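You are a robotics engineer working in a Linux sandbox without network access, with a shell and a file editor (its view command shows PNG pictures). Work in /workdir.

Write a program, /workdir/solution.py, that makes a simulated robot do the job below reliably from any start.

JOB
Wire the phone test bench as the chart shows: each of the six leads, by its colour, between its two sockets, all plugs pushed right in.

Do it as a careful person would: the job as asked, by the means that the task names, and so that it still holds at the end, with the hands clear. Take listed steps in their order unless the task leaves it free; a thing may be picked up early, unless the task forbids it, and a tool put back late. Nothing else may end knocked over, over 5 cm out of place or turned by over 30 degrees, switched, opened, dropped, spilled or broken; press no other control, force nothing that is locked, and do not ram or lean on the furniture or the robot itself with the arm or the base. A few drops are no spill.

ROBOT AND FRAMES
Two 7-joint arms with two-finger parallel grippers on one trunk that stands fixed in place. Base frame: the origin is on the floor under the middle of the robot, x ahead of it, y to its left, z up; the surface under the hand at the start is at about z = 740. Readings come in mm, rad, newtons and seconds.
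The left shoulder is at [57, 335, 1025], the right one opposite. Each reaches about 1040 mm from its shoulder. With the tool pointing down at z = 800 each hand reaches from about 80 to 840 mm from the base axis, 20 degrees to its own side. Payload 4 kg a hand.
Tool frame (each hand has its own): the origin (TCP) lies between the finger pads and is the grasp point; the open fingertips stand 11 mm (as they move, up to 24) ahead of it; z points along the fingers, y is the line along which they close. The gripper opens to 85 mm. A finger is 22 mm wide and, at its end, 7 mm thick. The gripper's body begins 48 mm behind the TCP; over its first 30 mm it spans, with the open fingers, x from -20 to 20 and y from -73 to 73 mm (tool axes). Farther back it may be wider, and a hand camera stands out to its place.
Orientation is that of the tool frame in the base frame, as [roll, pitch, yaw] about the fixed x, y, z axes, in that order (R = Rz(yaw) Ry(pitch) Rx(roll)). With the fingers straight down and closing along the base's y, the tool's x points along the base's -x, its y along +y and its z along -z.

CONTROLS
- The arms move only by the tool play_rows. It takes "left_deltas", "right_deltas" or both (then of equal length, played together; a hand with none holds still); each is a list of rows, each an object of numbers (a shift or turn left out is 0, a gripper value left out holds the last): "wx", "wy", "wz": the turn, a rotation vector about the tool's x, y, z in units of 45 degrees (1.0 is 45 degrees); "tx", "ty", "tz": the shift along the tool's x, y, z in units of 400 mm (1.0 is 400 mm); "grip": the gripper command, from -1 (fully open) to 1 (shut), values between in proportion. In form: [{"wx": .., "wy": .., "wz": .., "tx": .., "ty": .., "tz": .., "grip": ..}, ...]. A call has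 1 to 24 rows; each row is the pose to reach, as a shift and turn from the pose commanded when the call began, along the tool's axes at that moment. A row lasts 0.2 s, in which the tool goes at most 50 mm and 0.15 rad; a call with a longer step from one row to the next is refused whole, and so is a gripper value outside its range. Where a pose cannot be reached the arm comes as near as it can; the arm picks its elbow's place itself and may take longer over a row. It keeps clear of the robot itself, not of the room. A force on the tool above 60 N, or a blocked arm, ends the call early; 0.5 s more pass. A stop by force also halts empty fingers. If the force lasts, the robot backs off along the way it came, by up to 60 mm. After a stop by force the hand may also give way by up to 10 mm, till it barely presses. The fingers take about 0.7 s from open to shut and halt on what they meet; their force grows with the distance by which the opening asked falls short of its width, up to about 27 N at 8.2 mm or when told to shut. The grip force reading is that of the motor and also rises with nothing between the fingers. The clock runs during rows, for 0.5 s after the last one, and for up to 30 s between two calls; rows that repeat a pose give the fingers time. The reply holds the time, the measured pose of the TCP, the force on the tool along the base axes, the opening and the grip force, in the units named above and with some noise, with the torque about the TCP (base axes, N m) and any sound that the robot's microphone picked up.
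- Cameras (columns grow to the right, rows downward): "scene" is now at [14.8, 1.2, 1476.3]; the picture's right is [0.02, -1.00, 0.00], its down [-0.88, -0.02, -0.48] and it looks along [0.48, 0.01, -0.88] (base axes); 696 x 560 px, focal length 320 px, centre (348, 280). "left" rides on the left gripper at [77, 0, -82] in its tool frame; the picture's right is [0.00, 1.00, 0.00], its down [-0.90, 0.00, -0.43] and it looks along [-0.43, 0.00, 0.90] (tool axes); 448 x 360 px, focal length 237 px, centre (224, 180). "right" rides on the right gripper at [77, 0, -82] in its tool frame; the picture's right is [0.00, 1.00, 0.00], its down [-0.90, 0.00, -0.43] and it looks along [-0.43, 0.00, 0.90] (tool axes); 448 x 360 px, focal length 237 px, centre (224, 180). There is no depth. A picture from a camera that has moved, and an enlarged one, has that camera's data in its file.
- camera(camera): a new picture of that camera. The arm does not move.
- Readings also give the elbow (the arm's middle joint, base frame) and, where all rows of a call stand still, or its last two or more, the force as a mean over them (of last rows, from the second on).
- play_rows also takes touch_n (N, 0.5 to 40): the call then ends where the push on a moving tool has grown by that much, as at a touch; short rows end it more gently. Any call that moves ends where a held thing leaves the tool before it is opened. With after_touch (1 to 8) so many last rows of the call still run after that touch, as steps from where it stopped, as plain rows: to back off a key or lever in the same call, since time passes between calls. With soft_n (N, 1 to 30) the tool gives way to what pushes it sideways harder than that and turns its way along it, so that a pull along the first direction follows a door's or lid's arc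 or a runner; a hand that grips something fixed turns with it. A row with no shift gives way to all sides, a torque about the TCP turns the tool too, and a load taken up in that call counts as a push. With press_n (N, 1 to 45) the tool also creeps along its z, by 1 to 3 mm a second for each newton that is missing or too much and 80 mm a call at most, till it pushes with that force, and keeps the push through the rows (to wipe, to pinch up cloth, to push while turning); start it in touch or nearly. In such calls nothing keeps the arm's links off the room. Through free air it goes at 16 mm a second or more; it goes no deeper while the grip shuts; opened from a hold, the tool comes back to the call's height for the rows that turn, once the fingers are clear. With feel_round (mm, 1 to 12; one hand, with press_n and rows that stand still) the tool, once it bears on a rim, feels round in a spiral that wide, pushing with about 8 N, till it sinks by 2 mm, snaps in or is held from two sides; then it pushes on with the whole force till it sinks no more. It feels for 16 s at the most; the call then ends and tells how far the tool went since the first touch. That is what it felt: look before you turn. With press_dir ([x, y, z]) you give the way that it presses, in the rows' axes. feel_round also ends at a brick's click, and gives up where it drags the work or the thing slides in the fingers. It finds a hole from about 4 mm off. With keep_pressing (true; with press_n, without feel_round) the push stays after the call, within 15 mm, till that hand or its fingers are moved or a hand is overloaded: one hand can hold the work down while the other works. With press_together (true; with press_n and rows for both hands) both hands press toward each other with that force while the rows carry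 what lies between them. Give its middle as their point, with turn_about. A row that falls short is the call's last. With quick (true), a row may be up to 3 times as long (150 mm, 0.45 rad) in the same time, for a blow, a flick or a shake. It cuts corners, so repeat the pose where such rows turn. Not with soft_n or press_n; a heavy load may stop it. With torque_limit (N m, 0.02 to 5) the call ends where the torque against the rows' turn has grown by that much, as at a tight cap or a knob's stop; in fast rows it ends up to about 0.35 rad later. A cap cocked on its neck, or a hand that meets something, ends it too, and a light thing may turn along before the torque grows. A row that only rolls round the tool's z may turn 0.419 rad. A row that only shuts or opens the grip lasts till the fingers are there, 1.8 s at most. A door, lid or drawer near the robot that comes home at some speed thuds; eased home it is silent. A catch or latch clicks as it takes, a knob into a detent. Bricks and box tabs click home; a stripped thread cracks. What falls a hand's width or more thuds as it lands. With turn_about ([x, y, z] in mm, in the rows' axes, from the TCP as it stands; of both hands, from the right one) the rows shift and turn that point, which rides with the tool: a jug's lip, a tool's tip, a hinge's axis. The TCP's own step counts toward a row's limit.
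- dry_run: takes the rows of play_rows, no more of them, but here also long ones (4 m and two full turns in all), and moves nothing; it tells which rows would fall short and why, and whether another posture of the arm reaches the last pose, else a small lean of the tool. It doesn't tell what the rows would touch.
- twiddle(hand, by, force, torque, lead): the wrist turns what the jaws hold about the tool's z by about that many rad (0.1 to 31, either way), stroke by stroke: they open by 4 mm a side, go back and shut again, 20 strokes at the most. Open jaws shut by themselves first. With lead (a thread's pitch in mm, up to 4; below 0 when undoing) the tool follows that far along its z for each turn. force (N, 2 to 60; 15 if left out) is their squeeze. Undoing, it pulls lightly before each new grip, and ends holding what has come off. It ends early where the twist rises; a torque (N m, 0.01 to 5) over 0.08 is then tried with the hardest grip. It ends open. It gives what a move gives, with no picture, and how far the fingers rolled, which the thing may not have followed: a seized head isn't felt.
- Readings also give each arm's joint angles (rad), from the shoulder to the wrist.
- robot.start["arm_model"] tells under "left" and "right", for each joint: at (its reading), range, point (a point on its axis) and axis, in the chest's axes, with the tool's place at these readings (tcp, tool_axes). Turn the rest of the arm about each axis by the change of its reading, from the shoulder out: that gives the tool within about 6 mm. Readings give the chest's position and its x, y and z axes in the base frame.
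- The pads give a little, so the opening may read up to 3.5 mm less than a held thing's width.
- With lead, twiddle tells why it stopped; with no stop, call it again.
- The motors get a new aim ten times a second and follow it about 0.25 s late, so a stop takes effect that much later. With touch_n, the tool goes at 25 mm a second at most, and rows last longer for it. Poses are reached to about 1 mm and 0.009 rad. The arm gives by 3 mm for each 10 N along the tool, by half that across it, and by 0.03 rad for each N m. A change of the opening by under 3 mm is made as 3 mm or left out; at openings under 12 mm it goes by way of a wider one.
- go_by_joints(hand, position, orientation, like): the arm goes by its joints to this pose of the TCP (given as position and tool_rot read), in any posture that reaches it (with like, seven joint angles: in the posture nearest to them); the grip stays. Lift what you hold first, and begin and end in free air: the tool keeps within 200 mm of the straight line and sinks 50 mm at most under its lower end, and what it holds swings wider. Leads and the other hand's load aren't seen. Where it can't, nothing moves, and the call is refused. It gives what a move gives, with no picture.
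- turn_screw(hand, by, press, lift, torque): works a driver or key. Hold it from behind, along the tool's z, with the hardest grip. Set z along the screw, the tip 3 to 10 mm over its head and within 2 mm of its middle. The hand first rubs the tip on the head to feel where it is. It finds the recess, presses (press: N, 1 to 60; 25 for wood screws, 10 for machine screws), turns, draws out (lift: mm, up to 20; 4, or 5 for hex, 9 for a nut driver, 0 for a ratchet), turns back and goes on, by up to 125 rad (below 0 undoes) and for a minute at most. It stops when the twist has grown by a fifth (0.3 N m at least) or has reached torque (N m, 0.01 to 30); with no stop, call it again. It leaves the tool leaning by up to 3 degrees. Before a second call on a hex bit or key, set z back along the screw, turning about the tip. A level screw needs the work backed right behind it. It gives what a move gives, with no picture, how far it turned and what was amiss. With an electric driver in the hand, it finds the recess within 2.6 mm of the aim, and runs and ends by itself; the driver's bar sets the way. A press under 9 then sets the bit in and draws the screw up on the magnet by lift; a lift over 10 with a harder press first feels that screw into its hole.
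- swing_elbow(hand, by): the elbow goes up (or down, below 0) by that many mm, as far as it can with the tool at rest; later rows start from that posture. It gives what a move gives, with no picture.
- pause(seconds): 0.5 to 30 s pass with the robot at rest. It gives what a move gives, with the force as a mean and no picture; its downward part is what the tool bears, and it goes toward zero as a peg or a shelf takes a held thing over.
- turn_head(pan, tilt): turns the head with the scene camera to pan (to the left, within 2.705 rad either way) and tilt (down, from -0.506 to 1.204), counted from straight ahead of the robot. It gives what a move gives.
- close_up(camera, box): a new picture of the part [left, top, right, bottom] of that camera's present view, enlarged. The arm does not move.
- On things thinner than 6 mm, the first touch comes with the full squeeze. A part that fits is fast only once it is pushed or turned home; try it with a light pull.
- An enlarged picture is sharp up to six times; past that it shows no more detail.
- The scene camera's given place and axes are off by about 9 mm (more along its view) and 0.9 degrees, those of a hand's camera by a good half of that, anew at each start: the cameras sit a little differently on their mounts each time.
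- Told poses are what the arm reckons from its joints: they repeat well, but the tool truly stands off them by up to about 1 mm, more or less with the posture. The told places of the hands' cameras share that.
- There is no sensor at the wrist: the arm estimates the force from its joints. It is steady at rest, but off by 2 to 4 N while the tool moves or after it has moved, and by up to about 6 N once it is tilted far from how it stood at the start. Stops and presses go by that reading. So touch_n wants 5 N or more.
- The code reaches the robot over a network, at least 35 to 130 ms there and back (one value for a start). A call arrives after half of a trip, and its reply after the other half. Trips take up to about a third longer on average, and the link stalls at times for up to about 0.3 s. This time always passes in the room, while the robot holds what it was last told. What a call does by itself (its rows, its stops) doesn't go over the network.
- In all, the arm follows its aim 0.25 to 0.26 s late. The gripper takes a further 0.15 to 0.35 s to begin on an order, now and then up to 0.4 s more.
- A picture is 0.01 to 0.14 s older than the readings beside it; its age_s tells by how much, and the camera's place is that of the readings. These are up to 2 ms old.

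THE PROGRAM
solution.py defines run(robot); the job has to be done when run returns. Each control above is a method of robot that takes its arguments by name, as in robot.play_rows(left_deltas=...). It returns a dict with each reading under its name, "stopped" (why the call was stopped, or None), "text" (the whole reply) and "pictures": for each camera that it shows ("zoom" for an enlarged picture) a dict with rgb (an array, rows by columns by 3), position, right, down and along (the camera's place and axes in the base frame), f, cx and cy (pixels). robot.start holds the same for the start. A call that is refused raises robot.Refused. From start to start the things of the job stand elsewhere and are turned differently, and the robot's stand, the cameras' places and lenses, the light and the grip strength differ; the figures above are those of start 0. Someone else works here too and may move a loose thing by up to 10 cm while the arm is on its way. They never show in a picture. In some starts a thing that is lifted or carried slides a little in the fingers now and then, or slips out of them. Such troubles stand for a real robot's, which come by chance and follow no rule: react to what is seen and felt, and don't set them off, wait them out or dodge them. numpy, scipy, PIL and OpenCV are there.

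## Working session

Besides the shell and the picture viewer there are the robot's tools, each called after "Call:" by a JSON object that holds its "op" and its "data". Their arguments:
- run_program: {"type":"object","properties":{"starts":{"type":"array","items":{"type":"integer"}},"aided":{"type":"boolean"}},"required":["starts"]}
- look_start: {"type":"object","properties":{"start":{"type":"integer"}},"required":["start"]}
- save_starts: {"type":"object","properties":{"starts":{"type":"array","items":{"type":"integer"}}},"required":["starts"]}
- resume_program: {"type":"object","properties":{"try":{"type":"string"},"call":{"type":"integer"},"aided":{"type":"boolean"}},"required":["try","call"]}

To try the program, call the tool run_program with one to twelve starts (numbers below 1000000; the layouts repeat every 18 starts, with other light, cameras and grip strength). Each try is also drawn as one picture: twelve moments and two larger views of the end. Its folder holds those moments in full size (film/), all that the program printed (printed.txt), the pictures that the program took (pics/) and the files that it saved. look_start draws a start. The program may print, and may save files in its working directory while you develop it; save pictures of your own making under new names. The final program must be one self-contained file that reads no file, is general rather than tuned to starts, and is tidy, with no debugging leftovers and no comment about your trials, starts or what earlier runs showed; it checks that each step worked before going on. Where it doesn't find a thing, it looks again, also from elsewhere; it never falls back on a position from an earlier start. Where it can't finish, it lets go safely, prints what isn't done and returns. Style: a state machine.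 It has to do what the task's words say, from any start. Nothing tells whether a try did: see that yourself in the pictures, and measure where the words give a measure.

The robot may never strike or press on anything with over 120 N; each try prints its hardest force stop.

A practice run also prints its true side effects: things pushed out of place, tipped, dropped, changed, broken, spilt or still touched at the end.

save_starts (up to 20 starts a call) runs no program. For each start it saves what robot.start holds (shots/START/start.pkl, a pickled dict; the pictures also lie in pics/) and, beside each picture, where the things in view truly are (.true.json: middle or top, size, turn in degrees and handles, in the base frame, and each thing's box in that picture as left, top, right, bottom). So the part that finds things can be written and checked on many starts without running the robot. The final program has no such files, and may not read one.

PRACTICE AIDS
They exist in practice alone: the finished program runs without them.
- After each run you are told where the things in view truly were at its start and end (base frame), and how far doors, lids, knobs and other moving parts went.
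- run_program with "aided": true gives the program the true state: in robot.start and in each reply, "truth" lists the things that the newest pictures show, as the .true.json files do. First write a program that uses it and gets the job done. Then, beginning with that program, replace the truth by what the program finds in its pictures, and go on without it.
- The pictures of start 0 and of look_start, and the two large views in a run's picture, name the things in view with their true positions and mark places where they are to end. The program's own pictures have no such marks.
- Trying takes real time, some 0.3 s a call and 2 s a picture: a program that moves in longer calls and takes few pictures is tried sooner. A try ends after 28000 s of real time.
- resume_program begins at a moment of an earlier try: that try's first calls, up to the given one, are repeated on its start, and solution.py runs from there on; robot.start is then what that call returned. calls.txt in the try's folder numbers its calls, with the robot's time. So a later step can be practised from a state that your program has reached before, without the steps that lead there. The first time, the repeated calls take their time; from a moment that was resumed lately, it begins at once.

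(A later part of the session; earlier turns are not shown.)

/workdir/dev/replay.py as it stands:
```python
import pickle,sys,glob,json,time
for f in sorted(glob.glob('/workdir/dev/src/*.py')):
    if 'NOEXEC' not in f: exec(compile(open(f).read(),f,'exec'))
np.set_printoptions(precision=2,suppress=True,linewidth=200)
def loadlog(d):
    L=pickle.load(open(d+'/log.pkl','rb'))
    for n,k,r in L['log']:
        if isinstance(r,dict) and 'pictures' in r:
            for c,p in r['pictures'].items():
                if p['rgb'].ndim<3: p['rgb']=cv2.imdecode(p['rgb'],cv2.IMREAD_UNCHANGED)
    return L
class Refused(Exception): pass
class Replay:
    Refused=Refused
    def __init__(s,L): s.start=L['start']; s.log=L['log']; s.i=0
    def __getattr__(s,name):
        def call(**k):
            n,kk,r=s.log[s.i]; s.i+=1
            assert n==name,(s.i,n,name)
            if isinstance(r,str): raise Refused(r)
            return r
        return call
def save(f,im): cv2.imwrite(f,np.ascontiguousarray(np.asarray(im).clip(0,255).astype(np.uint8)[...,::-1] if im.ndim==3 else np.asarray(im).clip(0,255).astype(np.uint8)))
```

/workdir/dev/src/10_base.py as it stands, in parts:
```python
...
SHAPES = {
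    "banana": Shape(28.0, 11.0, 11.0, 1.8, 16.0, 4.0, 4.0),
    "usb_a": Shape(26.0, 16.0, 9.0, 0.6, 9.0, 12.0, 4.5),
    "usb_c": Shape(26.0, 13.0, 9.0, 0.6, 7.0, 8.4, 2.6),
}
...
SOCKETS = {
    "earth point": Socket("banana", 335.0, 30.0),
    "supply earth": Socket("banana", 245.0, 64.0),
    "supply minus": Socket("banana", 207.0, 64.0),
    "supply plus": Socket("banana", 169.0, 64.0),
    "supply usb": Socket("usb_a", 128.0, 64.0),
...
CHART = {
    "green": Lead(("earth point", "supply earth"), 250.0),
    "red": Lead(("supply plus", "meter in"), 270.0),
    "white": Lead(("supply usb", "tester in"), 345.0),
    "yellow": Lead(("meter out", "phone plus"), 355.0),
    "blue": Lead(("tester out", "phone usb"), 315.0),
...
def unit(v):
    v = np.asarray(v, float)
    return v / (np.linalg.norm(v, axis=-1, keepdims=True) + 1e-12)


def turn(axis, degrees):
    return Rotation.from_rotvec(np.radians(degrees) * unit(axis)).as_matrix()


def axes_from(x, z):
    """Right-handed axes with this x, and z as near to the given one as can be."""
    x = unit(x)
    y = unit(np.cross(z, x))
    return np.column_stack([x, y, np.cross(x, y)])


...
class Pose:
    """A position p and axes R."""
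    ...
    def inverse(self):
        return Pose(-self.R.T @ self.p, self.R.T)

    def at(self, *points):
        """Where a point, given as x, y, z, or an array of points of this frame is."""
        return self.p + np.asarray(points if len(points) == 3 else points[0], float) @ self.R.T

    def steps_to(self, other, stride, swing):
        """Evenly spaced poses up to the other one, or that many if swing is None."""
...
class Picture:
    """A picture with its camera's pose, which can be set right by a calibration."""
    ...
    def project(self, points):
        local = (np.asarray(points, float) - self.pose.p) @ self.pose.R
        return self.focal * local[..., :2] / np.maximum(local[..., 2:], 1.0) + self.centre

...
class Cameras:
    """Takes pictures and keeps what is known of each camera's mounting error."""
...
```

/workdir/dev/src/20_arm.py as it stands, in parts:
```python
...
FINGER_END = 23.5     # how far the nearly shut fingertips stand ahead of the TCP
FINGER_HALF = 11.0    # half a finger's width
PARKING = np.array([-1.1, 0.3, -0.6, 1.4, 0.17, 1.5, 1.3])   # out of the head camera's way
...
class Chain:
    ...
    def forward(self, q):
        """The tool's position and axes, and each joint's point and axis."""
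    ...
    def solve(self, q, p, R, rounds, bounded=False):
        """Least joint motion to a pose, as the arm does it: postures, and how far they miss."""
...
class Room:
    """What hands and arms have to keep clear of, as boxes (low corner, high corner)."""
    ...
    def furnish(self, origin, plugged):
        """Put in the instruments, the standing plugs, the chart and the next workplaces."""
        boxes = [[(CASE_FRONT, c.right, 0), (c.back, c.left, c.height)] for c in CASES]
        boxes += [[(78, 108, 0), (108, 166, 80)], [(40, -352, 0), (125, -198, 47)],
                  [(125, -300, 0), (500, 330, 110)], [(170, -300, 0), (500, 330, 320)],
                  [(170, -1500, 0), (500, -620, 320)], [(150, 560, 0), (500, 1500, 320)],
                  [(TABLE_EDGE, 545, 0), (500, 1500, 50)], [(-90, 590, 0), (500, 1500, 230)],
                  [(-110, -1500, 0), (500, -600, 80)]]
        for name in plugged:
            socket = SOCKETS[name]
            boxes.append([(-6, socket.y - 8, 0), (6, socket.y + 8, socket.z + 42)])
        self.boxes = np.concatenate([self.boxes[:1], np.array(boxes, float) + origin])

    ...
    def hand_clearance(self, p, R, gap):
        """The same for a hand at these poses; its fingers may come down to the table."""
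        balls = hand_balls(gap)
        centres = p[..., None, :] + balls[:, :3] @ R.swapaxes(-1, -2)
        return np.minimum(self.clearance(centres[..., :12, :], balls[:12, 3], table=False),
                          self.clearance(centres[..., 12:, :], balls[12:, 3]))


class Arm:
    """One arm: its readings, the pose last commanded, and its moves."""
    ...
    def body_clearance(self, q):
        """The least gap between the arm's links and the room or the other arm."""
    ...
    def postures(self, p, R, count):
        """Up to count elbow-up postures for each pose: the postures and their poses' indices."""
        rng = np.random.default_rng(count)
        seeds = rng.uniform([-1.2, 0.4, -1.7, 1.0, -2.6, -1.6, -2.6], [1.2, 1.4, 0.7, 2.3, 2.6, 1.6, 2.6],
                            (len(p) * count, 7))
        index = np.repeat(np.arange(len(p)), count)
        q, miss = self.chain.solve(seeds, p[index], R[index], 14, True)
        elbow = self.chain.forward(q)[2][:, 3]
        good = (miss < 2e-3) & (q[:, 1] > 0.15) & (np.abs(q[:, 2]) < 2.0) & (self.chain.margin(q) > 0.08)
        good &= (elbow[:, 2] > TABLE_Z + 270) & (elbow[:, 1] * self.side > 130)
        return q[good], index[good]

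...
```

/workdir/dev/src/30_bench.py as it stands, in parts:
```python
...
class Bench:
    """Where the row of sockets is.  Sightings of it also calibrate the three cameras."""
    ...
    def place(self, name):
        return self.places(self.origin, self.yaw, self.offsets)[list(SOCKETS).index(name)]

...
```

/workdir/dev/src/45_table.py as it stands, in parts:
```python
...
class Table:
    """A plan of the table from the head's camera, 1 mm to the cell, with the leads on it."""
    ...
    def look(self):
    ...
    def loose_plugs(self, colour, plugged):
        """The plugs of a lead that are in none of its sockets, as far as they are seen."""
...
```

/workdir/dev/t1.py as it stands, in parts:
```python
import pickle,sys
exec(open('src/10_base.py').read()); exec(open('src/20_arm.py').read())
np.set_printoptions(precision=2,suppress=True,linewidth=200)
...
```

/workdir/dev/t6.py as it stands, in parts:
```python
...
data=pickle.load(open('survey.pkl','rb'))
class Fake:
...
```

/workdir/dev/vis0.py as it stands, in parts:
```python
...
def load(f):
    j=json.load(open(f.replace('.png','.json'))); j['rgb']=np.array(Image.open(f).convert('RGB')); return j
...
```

```bash
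cd /workdir/dev; cat > src/50_plan.py <<'E'
# ------------------------------------------------------------ planning a transfer

OPENING = 14.0        # how much wider than a plug the fingers come down
Transfer = namedtuple("Transfer", "cost arm plug socket lean grasp views carry seat posture")


def upright_frame(plug):
    """A lying plug's frame turned so that z is its upper side, and its width in that frame."""
    shape, axis = SHAPES[plug.kind], plug.pose.R[:, 0]
    level = axes_from(axis, Z)
    if plug.kind == "banana":
        return Pose(plug.pose.p, level), shape.width
    roll = np.degrees(np.arctan2(plug.pose.R[:, 1] @ level[:, 2], plug.pose.R[:, 1] @ level[:, 1]))
    roll = (roll + 90) % 180 - 90
    on_edge = abs(roll) > 60
    roll -= 90 * np.sign(roll) * on_edge
    return Pose(plug.pose.p, level @ turn(X, np.clip(0.5 * roll, -10, 10))), shape.height if on_edge else shape.width


def grasp_pose(frame, lean, floor):
    """The tool's pose on a plug: leaning back over the cord, the fingertips just behind the face."""
    sine, cosine = np.sin(np.radians(lean)), np.cos(np.radians(lean))
    axes = axes_from((cosine, 0, sine), (sine, 0, -cosine))
    tips = np.array([-3 - FINGER_HALF * cosine, 0, FINGER_HALF * sine - 5.5])
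    pose = frame @ Pose(tips - FINGER_END * axes[:, 2], axes)
    corners = pose.at([(x, y, FINGER_END) for x in (-FINGER_HALF, FINGER_HALF) for y in (-16, 16)])
    return pose + Z * max(floor - corners[:, 2].min(), 0)


def heading_of(direction):
    return np.degrees(np.arctan2(direction[1], direction[0]))


class Planner:
    """Chooses the arm, the lean of the hand and the posture for taking a plug to a socket."""

    def __init__(self, arms, room, bench):
        self.arms, self.room, self.bench = arms, room, bench

    def viewpoints(self, grasp, frame):
        """Two poses from which the hand's camera sees the plug, clear of the row of sockets."""
        ahead = unit(frame.R[:, 0] * (1, 1, 0))
        left = np.cross(Z, ahead)
        middle = grasp + (80 * Z - 35 * ahead)
        excess = middle.p[0] + 55 * abs(left[0]) - (self.bench.origin[0] - 55)
        middle = middle + -X * np.clip(excess, 0, 70)
        return [middle + 55 * left, middle + -55 * left]

    def carry(self, grasp, held, seat):
        """Poses from lifting a plug to holding it upright in front of its socket."""
        lifted = grasp + Z * 50
        towards_hand = unit((seat @ held.inverse()).R[:, 2] * (-1, -1, 0))
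        front = (seat + (50 * towards_hand + 38 * Z)) @ held.inverse()
        heading = heading_of(np.cross(lifted.R[:, 1], Z))
        swing = (heading_of(np.cross(front.R[:, 1], Z)) - heading + 180) % 360 - 180
        middle = (lifted.p + front.p) / 2
        middle[0] = min(middle[0], self.bench.origin[0] - 75)
        middle[2] = max(lifted.p[2], front.p[2])
        return [lifted, Pose(middle, turn(Z, heading + swing / 2) @ turn(X, 180)), front]

    def seats(self, plug, width, socket):
        """The plug's poses in the socket that are worth trying, each with its cost."""
        shape = SHAPES[plug.kind]
        if plug.kind == "banana":
            yaws = [(yaw, abs(yaw) / 60) for yaw in (0, -25, 25, -50, 50)]
        else:
            yaws = [(0, 0)] if width == shape.width else [(-90, 1), (90, 1)]
        return [(Pose(self.bench.place(socket), turn(Z, yaw + self.bench.yaw) @ axes_from(-Z, -X)), cost)
                for yaw, cost in yaws]

    def options(self, plug, socket, floor):
        """Transfers for which the hand has room, as yet without an arm."""
        frame, width = upright_frame(plug)
        for (seat, cost), lean in product(self.seats(plug, width, socket), (45, 37, 53, 30)):
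            grasp = grasp_pose(frame, lean, floor)
            held = grasp.inverse() @ frame
            views, carry = self.viewpoints(grasp, frame), self.carry(grasp, held, seat)
            seated = seat @ held.inverse()
            stations = views + [grasp + Z * 30, grasp] + carry + [seated + Z * 22, seated]
            path = stations[:1]
            for station, count in zip(stations[1:], (2, 2, 1, 1, 5, 5, 2, 1)):
                path += path[-1].steps_to(station, count, None)
            p, R = np.array([pose.p for pose in path]), np.array([pose.R for pose in path])
            room = min(self.room.hand_clearance(p[:6], R[:6], width + OPENING).min(),
                       self.room.hand_clearance(p[6:], R[6:], width + 6).min())
            if room > 1.5:
                cost += abs(lean - 45) / 16 + max(8 - room, 0) / 3
                yield Transfer(cost, None, plug, socket, lean, grasp, views, carry, seat, None), p, R

    def best(self, plug, socket, floor, arm=None):
        """The best transfer, or None.  A given arm is to go on from the posture it is in."""
        options = list(self.options(plug, socket, floor))
        if not options:
            return None
        p, R = np.array([o[1] for o in options]), np.array([o[2] for o in options])
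        best = None
        for candidate in [arm] if arm else self.arms:
            if arm:
                index = np.arange(len(options))
                start = arm.chain.solve(np.tile(arm.joints, (len(index), 1)), p[:, 1], R[:, 1], 8)[0]
            else:
                start, index = candidate.postures(p[:, 0], R[:, 0], 300 // len(options) + 10)
            if not len(start):
                continue
            q, margin, room = start, np.full(len(start), 0.4), np.full(len(start), 60.0)
            for step in range(2 if arm else 0, p.shape[1]):
                q, miss = candidate.chain.solve(q, p[index, step], R[index, step], 3)
                margin = np.minimum(margin, np.where(miss < 0.02, candidate.chain.margin(q), -1))
                room = np.minimum(room, candidate.body_clearance(q))
            costs = np.array([options[i][0].cost for i in index]) + 20 * (0.4 - margin) ** 2 + (60 - room) / 40
            costs += 0.3 * (start[:, 5] < 0) + 0.1 * np.abs(start - PARKING).max(1)
            costs[(margin < (0.02 if arm else 0.08)) | (room < 10)] = np.inf
            i = costs.argmin()
            if costs[i] < (best.cost if best else np.inf):
                best = options[index[i]][0]._replace(cost=float(costs[i]), arm=candidate, posture=start[i])
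        return best
E
cat > t8.py <<'E'
exec(open('t6.py').read().split('for s in range(18)')[0])
for s in range(18):
    d=data[s]; robot=Fake(d); robot.start=d['start']; cams=Cameras(robot); cams.error=d['error']; b=Bench(cams); b.origin=d['origin']
    T=Table(cams,b); T.look(); room=Room(); room.furnish(b.origin,[])
    arms=[Arm(robot,n,room,cams) for n in ('left','right')]; arms[0].other,arms[1].other=arms[1],arms[0]
    for a in arms:
        p,R=a.chain.forward(PARKING)[:2]
        a.reading=dict(a.reading,**{a.name+'_joint angles':PARKING,a.name+'_position':p,a.name+'_tool_rot':Rotation.from_matrix(R).as_euler('xyz')})
    pl=Planner(arms,room,b); out='';t0=time.time()
    for c in CHART:
        out+=f' | {c[:3]}'
        for p in sorted(T.loose_plugs(c,[]),key=lambda p:-p.pose.p[1]):
            for so in CHART[c].sockets:
                if SOCKETS[so].kind!=p.kind: continue
                t=pl.best(p,so,b.origin[2]+0.8)
                out+=' --' if t is None else f' {t.arm.name[0]}{t.lean}/{t.cost:.1f}'
    print(s,int(b.origin[0]),out,f'{time.time()-t0:.0f}s')
E
python3 t8.py
```

```text
0 510  | gre -- l30/3.7 -- -- | red l37/2.7 l37/2.7 -- -- | whi r53/2.2 r45/2.6 r45/1.6 l53/2.3 | yel -- -- l45/1.6 l53/2.2 | blu r53/2.6 -- | bla r53/2.2 r45/2.2 l45/2.1 l53/2.2 4s
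1 509  | gre r45/2.2 r45/2.4 l37/3.4 l45/3.8 | red l45/1.6 l45/1.6 -- -- | whi r30/3.5 -- r45/1.5 -- | yel -- -- r45/1.8 r30/3.3 | blu -- -- | bla r45/2.3 r45/2.2 l53/2.1 r30/3.8 4s
2 709  | gre l45/1.5 l45/1.5 l45/1.2 l45/1.2 | red l45/1.5 l45/1.5 l45/1.6 l45/1.6 | whi r30/2.2 r45/1.4 r45/1.5 r45/1.6 | yel r37/2.6 r37/2.6 r37/3.0 r37/3.0 | blu r45/1.4 r45/1.5 | bla l45/1.5 r45/1.5 l45/1.2 r45/2.0 5s
3 610  | gre l37/2.4 l45/1.9 l45/1.8 l45/1.8 | red r45/1.7 r45/1.7 -- -- | whi r53/1.9 r37/2.2 r45/1.5 r37/2.1 | yel -- -- -- -- | blu r45/1.4 r45/2.3 | bla l37/2.0 r45/1.9 r45/1.9 r45/2.4 4s
4 560  | gre l37/2.5 r53/2.3 l45/2.5 l45/1.9 | red l37/2.0 l37/2.0 l45/1.5 l45/2.0 | whi r37/1.8 r53/2.5 r45/1.5 -- | yel -- -- l45/1.6 r45/2.7 | blu r53/2.3 -- | bla r53/2.3 r45/2.0 l53/1.8 r30/3.3 4s
5 509  | gre r53/4.9 r53/2.5 l45/3.7 l45/3.5 | red r45/2.5 r45/1.8 l37/4.4 l37/3.7 | whi -- -- l53/2.1 l45/2.4 | yel r53/2.5 r45/2.2 l45/2.1 l53/2.2 | blu -- -- | bla r45/2.4 r45/3.0 l53/2.7 -- 5s
6 559  | gre l37/2.4 r45/2.1 l53/2.3 l45/2.1 | red r45/1.7 l37/2.0 l37/2.2 l37/2.1 | whi -- -- r45/1.4 r45/3.2 | yel -- -- l37/2.2 l45/2.9 | blu r53/2.8 -- | bla r45/2.0 r45/1.8 l53/1.8 r37/2.9 4s
7 610  | gre l45/2.3 l45/1.9 l45/1.6 l45/1.6 | red l45/1.5 l45/1.5 l45/1.2 l45/1.2 | whi r30/2.7 r45/1.4 r45/1.5 r45/1.6 | yel -- -- r30/3.1 r30/3.5 | blu r45/1.4 r45/2.3 | bla r45/2.4 l37/2.1 l45/1.7 r45/2.4 4s
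8 510  | gre -- l30/4.7 -- -- | red l37/2.6 l45/2.1 l45/2.2 l45/1.4 | whi r53/2.2 r45/2.7 l45/2.1 l45/1.8 | yel r45/2.2 r45/2.2 l53/2.4 l53/2.1 | blu r53/2.6 -- | bla r45/2.2 r45/2.2 l45/2.1 l37/2.9 4s
9 610  | gre l45/2.2 l45/2.2 l45/1.6 l45/1.6 | red l37/2.0 r37/1.8 -- -- | whi r53/1.8 r37/2.0 r45/1.5 r37/2.1 | yel -- -- r45/1.5 r45/1.9 | blu r45/1.4 r45/3.2 | bla l37/2.0 r45/2.0 l45/1.3 r37/2.4 4s
10 609  | gre l45/2.3 l45/2.3 l45/1.6 l45/1.6 | red l37/2.2 l37/2.2 l45/1.2 l45/1.2 | whi r45/1.6 r45/1.5 l45/1.2 r45/1.8 | yel -- -- r30/3.1 r30/3.5 | blu r45/1.4 r45/2.3 | bla l45/1.5 l45/1.5 r45/1.5 r45/1.9 4s
11 559  | gre l53/3.3 l37/2.8 l45/1.6 l45/1.7 | red l37/2.4 l37/2.4 -- -- | whi -- r45/1.4 r37/2.2 r37/2.2 | yel -- -- l45/1.2 l45/1.6 | blu r45/1.8 -- | bla l30/5.3 r53/2.6 l45/2.1 l45/1.7 4s
12 659  | gre l45/1.9 l45/1.9 l45/1.2 l45/1.6 | red l45/1.5 l45/1.5 l45/1.2 l45/1.2 | whi r53/2.1 r45/1.7 l45/1.3 r45/1.7 | yel -- -- l45/1.6 r37/2.2 | blu r45/1.4 r45/1.5 | bla l45/1.9 r45/1.2 r45/1.5 r45/1.5 4s
13 710  | gre l45/1.5 l45/1.5 l45/1.2 l45/1.6 | red l37/2.0 l37/2.0 l45/1.2 l45/1.6 | whi r53/1.7 r45/1.4 r45/1.4 r45/1.6 | yel l30/4.4 l30/4.4 r37/2.1 r37/2.1 | blu r45/1.4 r45/1.5 | bla l45/1.5 r45/1.3 r45/1.5 r45/1.5 4s
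14 510  | gre -- -- l45/2.4 l45/2.2 | red l45/2.4 l45/1.9 l45/2.0 l53/2.6 | whi -- -- r45/1.5 r45/1.7 | yel l30/3.8 l30/3.4 l37/3.6 l30/2.8 | blu r45/3.0 l53/2.1 | bla -- -- l45/2.4 l45/1.6 4s
15 560  | gre -- l45/2.3 l45/1.7 l45/2.1 | red l45/1.9 l45/1.9 l53/1.8 l45/1.2 | whi r53/2.4 r45/1.9 r45/1.6 r45/1.8 | yel -- -- l37/2.4 l37/2.4 | blu r37/2.1 -- | bla l37/2.8 l37/2.1 l45/2.1 l53/2.1 4s
16 559  | gre l37/2.6 l37/2.5 l45/3.0 l45/2.8 | red l37/2.1 l37/2.0 l45/2.0 l45/1.2 | whi r30/3.0 r45/3.5 r45/1.5 r37/3.4 | yel r45/1.7 r45/2.1 l45/1.7 r37/2.5 | blu r53/1.9 -- | bla r45/1.6 r45/2.2 l45/2.1 r37/3.8 4s
17 711  | gre l45/1.5 l45/1.5 l45/1.2 l45/1.2 | red l30/2.4 l30/2.4 -- -- | whi r30/2.8 r45/1.4 r45/1.4 r45/1.6 | yel -- -- r37/2.1 r37/2.1 | blu r45/1.4 r45/1.4 | bla l45/1.5 r45/1.3 l45/1.2 r45/1.5 4s
```

```bash
cd /workdir/dev; cat > t9.py <<'E'
exec(open('t6.py').read().split('for s in range(18)')[0])
def setup(s):
    d=data[s]; robot=Fake(d); robot.start=d['start']; cams=Cameras(robot); cams.error=d['error']; b=Bench(cams); b.origin=d['origin']
    T=Table(cams,b); T.look(); room=Room(); room.furnish(b.origin,[])
    arms=[Arm(robot,n,room,cams) for n in ('left','right')]; arms[0].other,arms[1].other=arms[1],arms[0]
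    for a in arms:
        p,R=a.chain.forward(PARKING)[:2]
        a.reading=dict(a.reading,**{a.name+'_joint angles':PARKING,a.name+'_position':p,a.name+'_tool_rot':Rotation.from_matrix(R).as_euler('xyz')})
    return T,b,arms,Planner(arms,room,b)
def why(s,c,end,so):
    T,b,arms,pl=setup(s); plug=sorted(T.loose_plugs(c,[]),key=lambda p:-p.pose.p[1])[end]
    print('==',s,c,plug.pose.p,so)
    for t,p,R in pl.options(plug,so,740.8):
        if t.lean not in (45,53): continue
        for a in arms:
            q,_=a.postures(p[:1],R[:1],150)
            if not len(q): print(t.lean,a.name,'none'); continue
            Q=[];M=[];C=[]
            for i in range(len(p)):
                q,miss=a.chain.solve(q,p[i],R[i],3); Q.append(q); M.append(np.where(miss<0.02,a.chain.margin(q),-1)); C.append(a.body_clearance(q))
            Q,M,C=map(np.array,(Q,M,C)); k=np.minimum(M.min(0),C.min(0)/100).argmax(); i=M[:,k].argmin()
            print(t.lean,int(heading_of(-t.seat.R[:,2])),a.name,len(q),f'margin {M[i,k]:.2f}@{i}',Q[i,k],f'clear {C[:,k].min():.0f}@{C[:,k].argmin()}')
if __name__=='__main__':
    why(0,'green',1,'supply earth'); why(0,'blue',1,'phone usb'); why(1,'blue',0,'tester out'); why(5,'white',0,'tester in')
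E
python3 t9.py
```

```text
== 0 green [335.67  74.88 744.43] supply earth
45 0 left 117 margin -0.36@16 [-0.16  0.68 -0.93  2.68 -0.91 -1.15 -2.68] clear 145@16
45 right none
53 0 left 111 margin -0.18@8 [-0.13  0.53 -0.39  2.6   0.68 -0.48 -0.31] clear 152@5
53 right none
45 -24 left 117 margin -0.27@16 [-1.01  1.1  -1.46  2.64 -0.81 -0.95 -1.62] clear 145@19
45 right none
53 -24 left 111 margin -0.06@2 [-0.94  1.1  -1.06  2.56  2.68 -0.03 -0.94] clear 77@5
53 right none
45 24 left 117 margin -0.11@2 [-0.37  0.61 -0.33  2.58  1.67 -0.6  -0.01] clear 99@16
45 right none
53 24 left 111 margin -0.22@8 [-0.6   1.29 -1.58  2.62 -1.07 -1.02  1.34] clear 75@5
53 right none
45 -49 left 117 margin -0.07@2 [-0.93  1.32 -1.5   2.56  1.54  0.53 -0.07] clear 47@5
45 right none
53 -49 left 111 margin -0.06@2 [-0.97  1.15 -1.12  2.56  1.16  0.06  0.56] clear 89@0
53 right none
45 49 left 117 margin -0.90@16 [ 1.67  1.28  1.54  2.02 -0.77  0.79 -3.95] clear -58@15
45 right none
53 49 left 111 margin -0.28@8 [-0.56  1.17 -1.44  2.64 -0.89 -0.94  1.07] clear 80@5
53 right none
== 0 blue [ 394.21 -351.87  743.43] phone usb
45 0 left 75 margin -1.05@19 [ 1.61  1.58  1.62  0.8  -0.99  1.09 -4.1 ] clear -58@9
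45 0 right 55 margin -0.62@16 [-0.49  0.92 -0.93  2.78  2.54  1.34  0.59] clear 170@2
53 0 left 95 margin -1.00@1 [ 0.27  1.2  -1.04  1.65 -1.3  -0.17  2.41] clear 63@16
53 0 right 50 margin -1.00@10 [-0.15  0.42 -0.39  2.28 -2.32 -0.44  2.55] clear 90@2
== 1 blue [ 380.05 -119.73  745.49] tester out
45 left none
45 0 right 113 margin -0.39@16 [-0.16  1.01 -1.11  2.69 -0.96 -1.53 -2.62] clear 138@16
53 left none
53 0 right 107 margin -0.10@16 [-0.24  0.72 -0.97  2.57 -1.02 -1.01 -2.49] clear 152@5
== 5 white [337.41 -31.09 745.17] tester in
45 left none
45 right none
53 left none
53 right none
```

```bash
cd /workdir/dev; python3 - <<'E'
s=open('src/50_plan.py').read()
a=s.index('    def viewpoints'); b=s.index('    def carry')
s=s[:a]+s[b:]
s=s.replace("50 * towards_hand + 38 * Z","30 * towards_hand + 30 * Z")
s=s.replace("(45, 37, 53, 30)","(45, 37, 53, 30, 60)")
s=s.replace("            views, carry = self.viewpoints(grasp, frame), self.carry(grasp, held, seat)\n","            carry = self.carry(grasp, held, seat)\n")
s=s.replace("views + [grasp + Z * 30, grasp] + carry","[grasp + Z * HOVER, grasp] + carry").replace("(2, 2, 1, 1, 5, 5, 2, 1)","(2, 1, 5, 5, 1, 1)")
s=s.replace("p[:6], R[:6]","p[:3], R[:3]").replace("p[6:], R[6:]","p[3:], R[3:]")
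s=s.replace("grasp, views, carry","grasp, carry").replace("grasp views carry","grasp carry")
s=s.replace("p[:, 1], R[:, 1], 8","p[:, 0], R[:, 0], 8").replace("range(2 if arm else 0, p.shape[1])","range(p.shape[1])")
s=s.replace("Transfer = ","HOVER = 80.0          # how high over its grasp the hand arrives and looks\nTransfer = ")
open('src/50_plan.py','w').write(s)
s=open('src/20_arm.py').read()
s=s.replace("(elbow[:, 1] * self.side > 130)","(elbow[:, 1] * self.side > 0)")
open('src/20_arm.py','w').write(s)
E
python3 t8.py; grep -h -i -A3 "dry" ../runs/00[2345]*/printed.txt | head -20
```

```text
0 510  | gre l37/4.5 l37/2.7 l37/3.6 l37/2.9 | red l37/2.4 l37/1.9 -- -- | whi r53/1.9 r45/2.0 r45/1.6 l45/1.9 | yel -- -- r45/1.6 l53/1.8 | blu l45/2.3 -- | bla r53/2.2 r45/2.2 l45/2.2 l53/2.1 5s
1 509  | gre r45/1.6 r45/1.6 r45/2.6 l45/2.5 | red l45/1.5 l45/1.5 -- -- | whi r37/1.8 -- r45/1.4 r53/5.1 | yel -- -- r45/1.5 r45/2.6 | blu l30/5.2 -- | bla r45/1.6 r45/2.2 l45/2.0 r30/3.9 4s
2 709  | gre l45/1.4 l45/1.4 l45/1.2 l45/1.2 | red l45/1.4 l45/1.4 l45/1.2 l45/1.6 | whi r37/2.0 r45/1.4 r45/1.4 r45/1.6 | yel r37/2.6 r37/2.6 r37/3.0 r37/2.9 | blu r45/1.4 r45/1.4 | bla l45/1.4 r45/1.5 l45/1.3 r45/1.5 5s
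3 610  | gre l45/2.3 l37/2.0 l45/1.7 l45/1.6 | red l45/1.5 r45/1.2 -- -- | whi r37/1.7 r37/1.9 r45/1.4 r45/1.6 | yel -- -- -- -- | blu r45/1.4 r45/1.9 | bla l37/2.0 r45/1.8 l45/1.5 r37/2.8 4s
4 560  | gre l37/2.4 r45/2.1 l45/2.3 l45/1.7 | red l45/1.5 l45/1.5 l45/2.0 l37/1.8 | whi r37/1.8 r53/1.9 r45/1.5 -- | yel -- -- r45/1.5 r45/1.9 | blu r53/1.9 -- | bla r45/1.3 r45/1.7 r45/1.6 r37/2.8 5s
5 509  | gre l37/4.5 r45/2.5 l45/3.1 l45/2.5 | red r53/1.8 r53/1.8 r45/2.1 l45/1.6 | whi r30/2.8 l45/3.2 l45/1.7 l45/2.7 | yel l45/1.5 l45/1.8 r45/1.6 l53/2.1 | blu -- -- | bla r45/2.1 r45/2.3 l53/2.1 -- 5s
6 559  | gre l45/2.3 r53/2.1 r37/2.3 l45/2.1 | red l45/1.5 l45/1.5 l37/1.9 l37/1.9 | whi -- -- r45/1.4 r45/2.3 | yel -- -- r45/1.5 r45/2.0 | blu r53/2.3 -- | bla r45/1.6 r45/2.0 r45/1.7 r45/2.8 5s
7 610  | gre l45/2.3 l45/2.3 l45/1.6 l45/1.4 | red l45/1.4 l45/1.4 l45/1.6 l45/1.2 | whi r60/2.9 r45/1.4 l45/1.3 r45/1.6 | yel -- -- r30/3.0 r30/3.4 | blu r45/1.4 r45/2.6 | bla l37/2.1 l45/1.5 l45/1.3 r37/2.8 5s
8 510  | gre l37/5.0 l37/3.6 l30/4.6 l30/4.0 | red l45/2.3 l37/2.0 l45/2.1 l45/2.0 | whi r53/1.8 r45/1.9 r45/1.6 l45/1.8 | yel l45/1.7 l45/1.7 r45/1.7 r45/2.1 | blu r53/2.4 -- | bla r45/2.0 l45/1.7 l45/2.1 r37/2.9 5s
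9 610  | gre l45/2.3 l37/2.0 l45/1.2 l45/1.2 | red l37/2.0 r37/1.8 -- -- | whi r37/1.7 r37/1.9 r45/1.4 r45/1.6 | yel -- -- r45/1.5 r45/1.5 | blu r37/1.9 r45/3.0 | bla l37/2.0 r45/1.8 l45/1.3 r37/2.4 4s
10 609  | gre l45/2.3 l45/2.3 l45/1.3 l45/1.2 | red l37/2.1 l37/2.1 l45/1.2 l45/1.2 | whi l45/1.5 l45/1.7 l45/1.3 r45/1.7 | yel -- -- r30/3.0 r30/3.4 | blu r45/1.4 r45/1.6 | bla l45/1.4 l45/1.4 l45/1.3 r45/1.5 5s
11 559  | gre l45/2.2 l45/2.2 l45/1.6 l45/1.6 | red l37/2.3 l37/2.1 -- -- | whi r60/2.2 r45/1.4 r37/2.2 r37/2.2 | yel -- -- r45/1.5 r45/1.5 | blu r45/1.4 r60/2.8 | bla l37/3.5 l45/2.0 r45/2.1 l45/1.6 4s
12 659  | gre l45/2.3 l45/1.4 l45/1.2 l45/1.2 | red l45/1.4 l45/1.4 l45/1.2 l45/1.2 | whi l45/1.6 r45/1.4 l45/1.3 r45/1.7 | yel -- -- r45/1.5 r45/1.5 | blu r45/1.4 r45/1.5 | bla l45/1.5 r45/1.3 r45/1.4 r45/1.4 5s
13 710  | gre l45/1.5 l45/1.4 l45/1.2 l45/1.2 | red l37/1.9 l37/1.9 l45/1.2 l45/1.2 | whi r53/1.8 r45/1.4 r45/1.4 r45/1.6 | yel l37/2.0 l37/2.5 r37/1.9 r37/2.0 | blu r45/1.4 r45/1.5 | bla l45/1.4 r45/1.3 l45/1.3 r45/1.5 4s
14 510  | gre l37/4.2 l30/3.4 l45/2.2 l45/2.2 | red l45/2.3 l37/2.0 l45/2.0 l45/2.1 | whi -- -- r45/1.5 r45/1.6 | yel r30/3.4 l30/3.2 r37/2.4 l30/2.7 | blu r53/2.3 l45/1.8 | bla -- r45/2.1 l45/2.2 l45/2.0 5s
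15 560  | gre l45/2.3 l45/2.3 l45/1.7 l45/2.1 | red l45/2.3 l45/1.4 l45/2.0 l45/1.6 | whi r45/1.6 r45/1.8 l45/1.3 r45/1.7 | yel -- -- l37/2.1 l37/2.4 | blu r37/1.9 -- | bla l37/2.4 l45/2.1 r45/1.7 l45/1.6 5s
16 559  | gre l37/2.4 l37/2.4 l45/2.4 l45/1.8 | red l45/1.5 l45/1.5 l45/1.7 l45/1.6 | whi l37/2.2 l37/2.4 r45/1.5 r37/2.5 | yel r45/1.2 l45/1.5 r45/1.5 r45/1.9 | blu r45/1.7 -- | bla r45/1.6 r45/2.1 r45/1.8 r37/3.0 5s
17 711  | gre l45/1.5 l45/1.4 l45/1.2 l45/1.2 | red l30/2.4 l30/2.4 -- -- | whi r30/2.6 r45/1.4 r45/1.4 r45/1.6 | yel -- -- r45/1.5 r45/1.5 | blu r45/1.4 r45/1.4 | bla l45/1.4 r45/1.3 l45/1.2 r45/1.5 4s
```

```bash
cd /workdir/dev; python3 - <<'E'
s=open('src/50_plan.py').read()
a=s.index('    def carry'); b=s.index('    def seats')
s=s[:a]+'''    def carry(self, grasp, held, seat, way):
        """Poses from lifting a plug to holding it upright in front of its socket.

        Half way, the hand has made a share of its swing and leans by some degrees: the way.
        """
        lifted = grasp + Z * 50
        front = (seat + 30 * (seat.R[:, 2] + Z)) @ held.inverse()
        heading = heading_of(np.cross(lifted.R[:, 1], Z))
        swing = (heading_of(np.cross(front.R[:, 1], Z)) - heading + 180) % 360 - 180
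        middle = (lifted.p + front.p) / 2
        middle[0] = min(middle[0], self.bench.origin[0] - 75)
        middle[2] = max(lifted.p[2], front.p[2])
        return [lifted, Pose(middle, turn(Z, heading + way[0] * swing) @ turn(Y, way[1]) @ turn(X, 180)), front]

'''+s[b:]
s=s.replace("def options(self, plug, socket, floor):","def options(self, plug, socket, floor, way):").replace("self.carry(grasp, held, seat)","self.carry(grasp, held, seat, way)")
s=s.replace('''    def best(self, plug, socket, floor, arm=None):
        """The best transfer, or None.  A given arm is to go on from the posture it is in."""
        options = list(self.options(plug, socket, floor))
''','''    def best(self, plug, socket, floor, arm=None):
        """The best transfer, or None.  A given arm is to go on from the posture it is in."""
        found = []
        for way in ((0.5, 0), (0, 40), (1, -40), (0.5, 45), (0.5, -45)):
            found += filter(None, [self.best_by_way(plug, socket, floor, arm, way)])
            if found and found[-1].cost < 2.5:
                break
        return min(found, key=lambda transfer: transfer.cost, default=None)

    def best_by_way(self, plug, socket, floor, arm, way):
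        options = list(self.options(plug, socket, floor, way))
''')
open('src/50_plan.py','w').write(s)
E
sed -i 's/for s in range(18):/for s in (0,1,4,5,6,8,14,15,16):/' t8.py; sed -i 's/split(.for s in range(18).)/split("for s in range(18)")/' t8.py; python3 t8.py
```

```text
0 510  | gre r45/2.4 r53/2.1 l45/2.5 l45/2.2 | red l37/2.4 l37/1.9 -- -- | whi r53/1.9 r45/2.0 r45/1.6 l45/1.9 | yel -- -- r45/1.6 l53/1.8 | blu l45/2.3 l53/2.1 | bla r53/2.2 r45/2.2 l45/2.2 l53/2.1 6s
1 509  | gre r45/1.6 r45/1.6 r45/2.6 l45/2.5 | red l45/1.5 l45/1.5 -- -- | whi r37/1.8 -- r45/1.4 r53/3.5 | yel -- -- r45/1.5 l45/1.7 | blu r60/3.6 -- | bla r45/1.6 r45/2.2 l45/2.0 l45/2.0 8s
4 560  | gre l37/2.4 r45/2.1 l45/2.3 l45/1.7 | red l45/1.5 l45/1.5 l45/2.0 l37/1.8 | whi r37/1.8 r53/1.9 r45/1.5 l45/1.8 | yel -- -- r45/1.5 r45/1.9 | blu r53/1.9 r45/4.4 | bla r45/1.3 r45/1.7 r45/1.6 r53/2.4 6s
5 509  | gre r53/2.1 r45/1.7 l45/2.3 l45/2.5 | red r53/1.8 r53/1.8 r45/2.1 l45/1.6 | whi r45/1.6 l37/2.6 l45/1.7 l45/1.5 | yel l45/1.5 l45/1.8 r45/1.6 l53/2.1 | blu -- -- | bla r45/2.1 r45/2.3 l53/2.1 l45/2.0 8s
6 559  | gre l45/2.3 r53/2.1 r37/2.3 l45/2.1 | red l45/1.5 l45/1.5 l37/1.9 l37/1.9 | whi -- -- r45/1.4 r45/2.3 | yel -- -- r45/1.5 r45/2.0 | blu r53/2.3 r60/2.8 | bla r45/1.6 r45/2.0 r45/1.7 l53/2.2 6s
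8 510  | gre r53/2.6 r53/1.8 l53/3.6 l45/3.6 | red l45/2.3 l37/2.0 l45/2.1 l45/2.0 | whi r53/1.8 r45/1.9 r45/1.6 l45/1.8 | yel l45/1.7 l45/1.7 r45/1.7 r45/2.1 | blu r53/2.4 l53/1.9 | bla r45/2.0 l45/1.7 l45/2.1 l45/1.7 8s
14 510  | gre l45/2.4 r53/2.1 l45/2.2 l45/2.2 | red l45/2.3 l37/2.0 l45/2.0 l45/2.1 | whi -- -- r45/1.5 r45/1.6 | yel r30/3.4 l30/3.2 r37/2.4 l37/2.2 | blu r53/2.3 l45/1.8 | bla r53/2.1 r45/2.1 l45/2.2 l45/2.0 7s
15 560  | gre l45/2.3 l45/2.3 l45/1.7 l45/2.1 | red l45/2.3 l45/1.4 l45/2.0 l45/1.6 | whi r45/1.6 r45/1.8 l45/1.3 r45/1.7 | yel -- -- l37/2.1 l37/2.4 | blu r37/1.9 l53/1.8 | bla l37/2.4 l45/2.1 r45/1.7 l45/1.6 5s
16 559  | gre l37/2.4 l37/2.4 l45/2.4 l45/1.8 | red l45/1.5 l45/1.5 l45/1.7 l45/1.6 | whi l37/2.2 l37/2.4 r45/1.5 l45/1.5 | yel r45/1.2 l45/1.5 r45/1.5 r45/1.9 | blu r45/1.7 -- | bla r45/1.6 r45/2.1 r45/1.8 l45/2.2 6s
```

```bash
cd /workdir/dev; cat > t10.py <<'E'
exec(open('t9.py').read().split("if __name__")[0])
for s,so,kind,ys in ((1,'phone usb','usb_c',(-330,-150)),(5,'phone usb','usb_c',(-330,-150)),(1,'tester out','usb_a',(-330,-150)),(1,'tester in','usb_a',(0,250))):
    T,b,arms,pl=setup(s)
    for y in ys:
      for x in (-120,-200):
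        out=''
        for h in (45,90,120,150,180,210,240,270,315):
            t=pl.best(Plug('blue',kind,Pose(b.origin+(x,y,4.5),turn(Z,h)),1),so,740.8)
            out+=f' {h}:'+('-------' if t is None else f'{t.arm.name[0]}{t.lean}/{t.cost:.1f}')
        print(s,so,x,y,out)
why(1,'blue',1,'phone usb')
E
python3 t10.py 2>&1 | head -20
```

```text
1 phone usb -120 -330  45:r60/2.5 90:r60/3.0 120:r60/3.3 150:------- 180:------- 210:------- 240:r60/3.3 270:r60/4.2 315:-------
1 phone usb -200 -330  45:r60/2.4 90:r60/2.4 120:r60/3.4 150:------- 180:------- 210:r60/3.6 240:r60/3.7 270:------- 315:-------
1 phone usb -120 -150  45:------- 90:r60/2.7 120:r60/2.4 150:------- 180:------- 210:------- 240:r60/3.5 270:r60/3.6 315:-------
1 phone usb -200 -150  45:------- 90:r60/2.4 120:r60/2.7 150:r60/4.5 180:r60/4.9 210:------- 240:r60/3.9 270:r60/4.6 315:-------
5 phone usb -120 -330  45:r60/3.0 90:r60/3.5 120:r60/4.2 150:------- 180:------- 210:------- 240:r60/3.2 270:r60/4.1 315:-------
5 phone usb -200 -330  45:------- 90:r60/2.9 120:r60/4.2 150:------- 180:------- 210:r60/3.9 240:r60/3.6 270:------- 315:-------
5 phone usb -120 -150  45:------- 90:r60/2.9 120:r60/3.5 150:------- 180:------- 210:------- 240:r60/3.5 270:r60/3.7 315:-------
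5 phone usb -200 -150  45:------- 90:r60/3.0 120:r60/3.5 150:r60/5.1 180:r60/5.3 210:------- 240:r60/3.5 270:r60/5.0 315:-------
1 tester out -120 -330  45:------- 90:r60/4.4 120:r60/3.7 150:------- 180:------- 210:------- 240:l45/2.5 270:l37/2.4 315:l45/2.4
1 tester out -200 -330  45:------- 90:------- 120:------- 150:------- 180:------- 210:r60/3.4 240:l45/1.7 270:l45/1.8 315:-------
1 tester out -120 -150  45:------- 90:r60/3.7 120:r60/3.9 150:------- 180:------- 210:------- 240:l45/1.4 270:l45/1.4 315:l45/1.8
1 tester out -200 -150  45:------- 90:r60/4.4 120:r60/4.7 150:------- 180:r60/5.5 210:l45/1.6 240:l60/2.4 270:l45/1.8 315:l30/3.5
1 tester in -120 0  45:l37/2.2 90:r60/3.0 120:r53/2.9 150:------- 180:------- 210:l37/2.2 240:l45/1.4 270:l45/1.4 315:l45/1.8
1 tester in -200 0  45:l30/3.5 90:l30/3.5 120:r60/3.9 150:r60/3.1 180:r60/5.9 210:l45/1.6 240:l60/2.4 270:l45/1.8 315:l30/3.4
1 tester in -120 250  45:l45/2.0 90:l45/1.8 120:l45/2.4 150:l30/3.1 180:l30/3.7 210:l37/2.3 240:l37/2.6 270:l37/1.9 315:-------
1 tester in -200 250  45:l30/3.9 90:l45/2.6 120:r60/2.4 150:l45/2.3 180:l37/3.4 210:l30/2.4 240:l30/2.5 270:l45/2.4 315:-------
== 1 blue [ 384.06 -498.44  745.49] phone usb
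Traceback (most recent call last):
  File "/workdir/dev/t10.py", line 11, in <module>
    why(1,'blue',1,'phone usb')
```

```bash
cd /workdir/dev; cat > t11.py <<'E'
exec(open('replay.py').read())
data=pickle.load(open('survey.pkl','rb'))
k=696/320
C={3:np.array([(85,78),(661,119),(593,531),(84,480)],float),0:k*np.array([(33,35),(292,63),(261,246),(35,211)]),2:k*np.array([(6,32),(269,28),(260,218),(24,223)]),9:k*np.array([(36,54),(306,45),(290,232),(52,243)]),12:k*np.array([(50,29),(311,51),(280,237),(48,207)])}
for s,px in C.items():
    d=data[s]; P=Picture(d['pics'][4],d['error']['scene'])
    def cs(v):
        x,y,yaw,lean,w,h=v; R=turn(Z,yaw)@turn(Y,lean); return d['origin']+(x,y,2)+np.array([(0,w/2,h),(0,-w/2,h),(0,-w/2,0),(0,w/2,0)])@R.T
    r=least_squares(lambda v:(P.project(cs(v))-px).ravel(),[180,0,0,20,440,300]); print(s,r.x,np.abs(r.fun).max(),(cs(r.x)-d['origin']).round().tolist())
E
python3 t11.py
```

```text
3 [185.21  25.24  -8.35  30.61 421.62 300.9 ] 0.21265042814047774 [[367.0, 212.0, 261.0], [306.0, -206.0, 261.0], [155.0, -183.0, 2.0], [216.0, 234.0, 2.0]]
0 [187.71  54.24 -11.74  30.13 422.12 299.92] 0.9679137802145306 [[378.0, 230.0, 261.0], [292.0, -183.0, 261.0], [145.0, -152.0, 2.0], [231.0, 261.0, 2.0]]
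2 [224.28  46.88   1.9   31.28 424.48 300.25] 0.5091555585544825 [[373.0, 264.0, 259.0], [387.0, -160.0, 259.0], [231.0, -165.0, 2.0], [217.0, 259.0, 2.0]]
9 [172.34  -9.     3.36  29.47 423.92 299.58] 1.8337107594612974 [[307.0, 211.0, 263.0], [332.0, -212.0, 263.0], [185.0, -221.0, 2.0], [160.0, 203.0, 2.0]]
12 [217.77  18.14  -8.92  31.44 428.19 291.63] 2.420512015058712 [[401.0, 206.0, 251.0], [335.0, -217.0, 251.0], [185.0, -193.0, 2.0], [251.0, 230.0, 2.0]]
```

```bash
cd /workdir/dev; python3 - <<'E'
s=open('src/20_arm.py').read()
s=s.replace('''                  [(125, -300, 0), (500, 330, 110)], [(170, -300, 0), (500, 330, 320)],
''','').replace('''        for name in plugged:''','''        boxes += [[(125 + step, -310, 0), (500, 340, 50 + 1.75 * step)] for step in range(0, 150, 30)]
        for name in plugged:''')
open('src/20_arm.py','w').write(s)
s=open('src/50_plan.py').read()
s=s.replace("for yaw in (0, -25, 25, -50, 50)]","for yaw in (0, -25, 25, -50, 50, -80, 80)]").replace("[(0, 0)] if width","[(0, 0), (180, 2)] if width")
s=s.replace("(45, 37, 53, 30, 60)","(45, 37, 53, 30, 61)")
open('src/50_plan.py','w').write(s)
s=open('t10.py').read().replace("why(1,'blue',1,'phone usb')","").replace("f'{t.arm.name[0]}{t.lean}/","f'{t.arm.name[0]}{t.lean}{\"b\" if t.seat.R[0,2]>0 else \" \"}/")
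open('t10.py','w').write(s)
E
python3 t10.py 2>&1 | head -20
```

```text
1 phone usb -120 -330  45:r61 /2.4 90:r61 /3.0 120:r61 /3.3 150:------- 180:------- 210:------- 240:r61 /2.7 270:r61 /3.9 315:-------
1 phone usb -200 -330  45:r61 /2.4 90:r61 /2.4 120:r61 /3.1 150:r61 /4.6 180:r61b/5.7 210:r61 /2.9 240:r61 /3.0 270:r61b/5.0 315:-------
1 phone usb -120 -150  45:------- 90:r61 /2.5 120:r61 /2.4 150:------- 180:------- 210:------- 240:r61 /3.5 270:r61 /3.0 315:r61b/6.7
1 phone usb -200 -150  45:------- 90:r61 /2.5 120:r61 /2.6 150:r61 /2.7 180:r61 /4.9 210:r61b/5.2 240:r61 /3.8 270:r61 /4.3 315:-------
5 phone usb -120 -330  45:r61 /2.7 90:r61 /3.4 120:r61 /4.0 150:------- 180:------- 210:------- 240:r61 /3.0 270:r61 /3.3 315:-------
5 phone usb -200 -330  45:r61b/6.6 90:r61 /2.7 120:r61 /4.0 150:r61b/5.7 180:r61b/5.8 210:r61 /3.0 240:r61 /3.1 270:r61b/5.2 315:-------
5 phone usb -120 -150  45:------- 90:r61 /3.2 120:r61 /3.2 150:------- 180:------- 210:------- 240:r61 /3.4 270:r61 /3.0 315:-------
5 phone usb -200 -150  45:------- 90:r61 /3.0 120:r61 /3.2 150:r61 /3.9 180:r61 /5.3 210:r61b/5.5 240:r61 /3.4 270:r61 /4.3 315:-------
1 tester out -120 -330  45:------- 90:r61 /4.4 120:r61 /3.8 150:------- 180:------- 210:------- 240:l45 /2.5 270:l37 /2.4 315:l45 /2.4
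1 tester out -200 -330  45:------- 90:r61 /4.2 120:r61 /5.2 150:------- 180:------- 210:r61 /2.8 240:l45 /1.7 270:l45 /1.8 315:-------
1 tester out -120 -150  45:------- 90:r61 /3.4 120:r61 /3.2 150:------- 180:------- 210:------- 240:l45 /1.4 270:l45 /1.4 315:l45 /1.8
1 tester out -200 -150  45:------- 90:r61 /4.1 120:r61 /3.8 150:------- 180:r61 /5.4 210:l45 /1.4 240:l45 /1.6 270:l45 /1.8 315:l30 /3.5
1 tester in -120 0  45:l37 /2.2 90:r61 /2.7 120:r53 /2.9 150:------- 180:------- 210:l37 /1.9 240:l45 /1.4 270:l45 /1.4 315:l45 /1.8
1 tester in -200 0  45:l30 /3.5 90:l30 /3.5 120:r61 /3.3 150:l30 /3.8 180:------- 210:l45 /1.4 240:l45 /1.4 270:l45 /1.8 315:l30 /3.4
1 tester in -120 250  45:l45 /2.0 90:l45 /1.8 120:l45 /2.4 150:l30 /3.1 180:l30 /3.7 210:l37 /2.3 240:l37 /2.6 270:l37 /1.9 315:-------
1 tester in -200 250  45:l30 /3.9 90:l45 /2.6 120:r61 /2.5 150:l45 /2.3 180:l37 /3.4 210:l30 /2.4 240:l30 /2.5 270:l45 /2.4 315:-------
```

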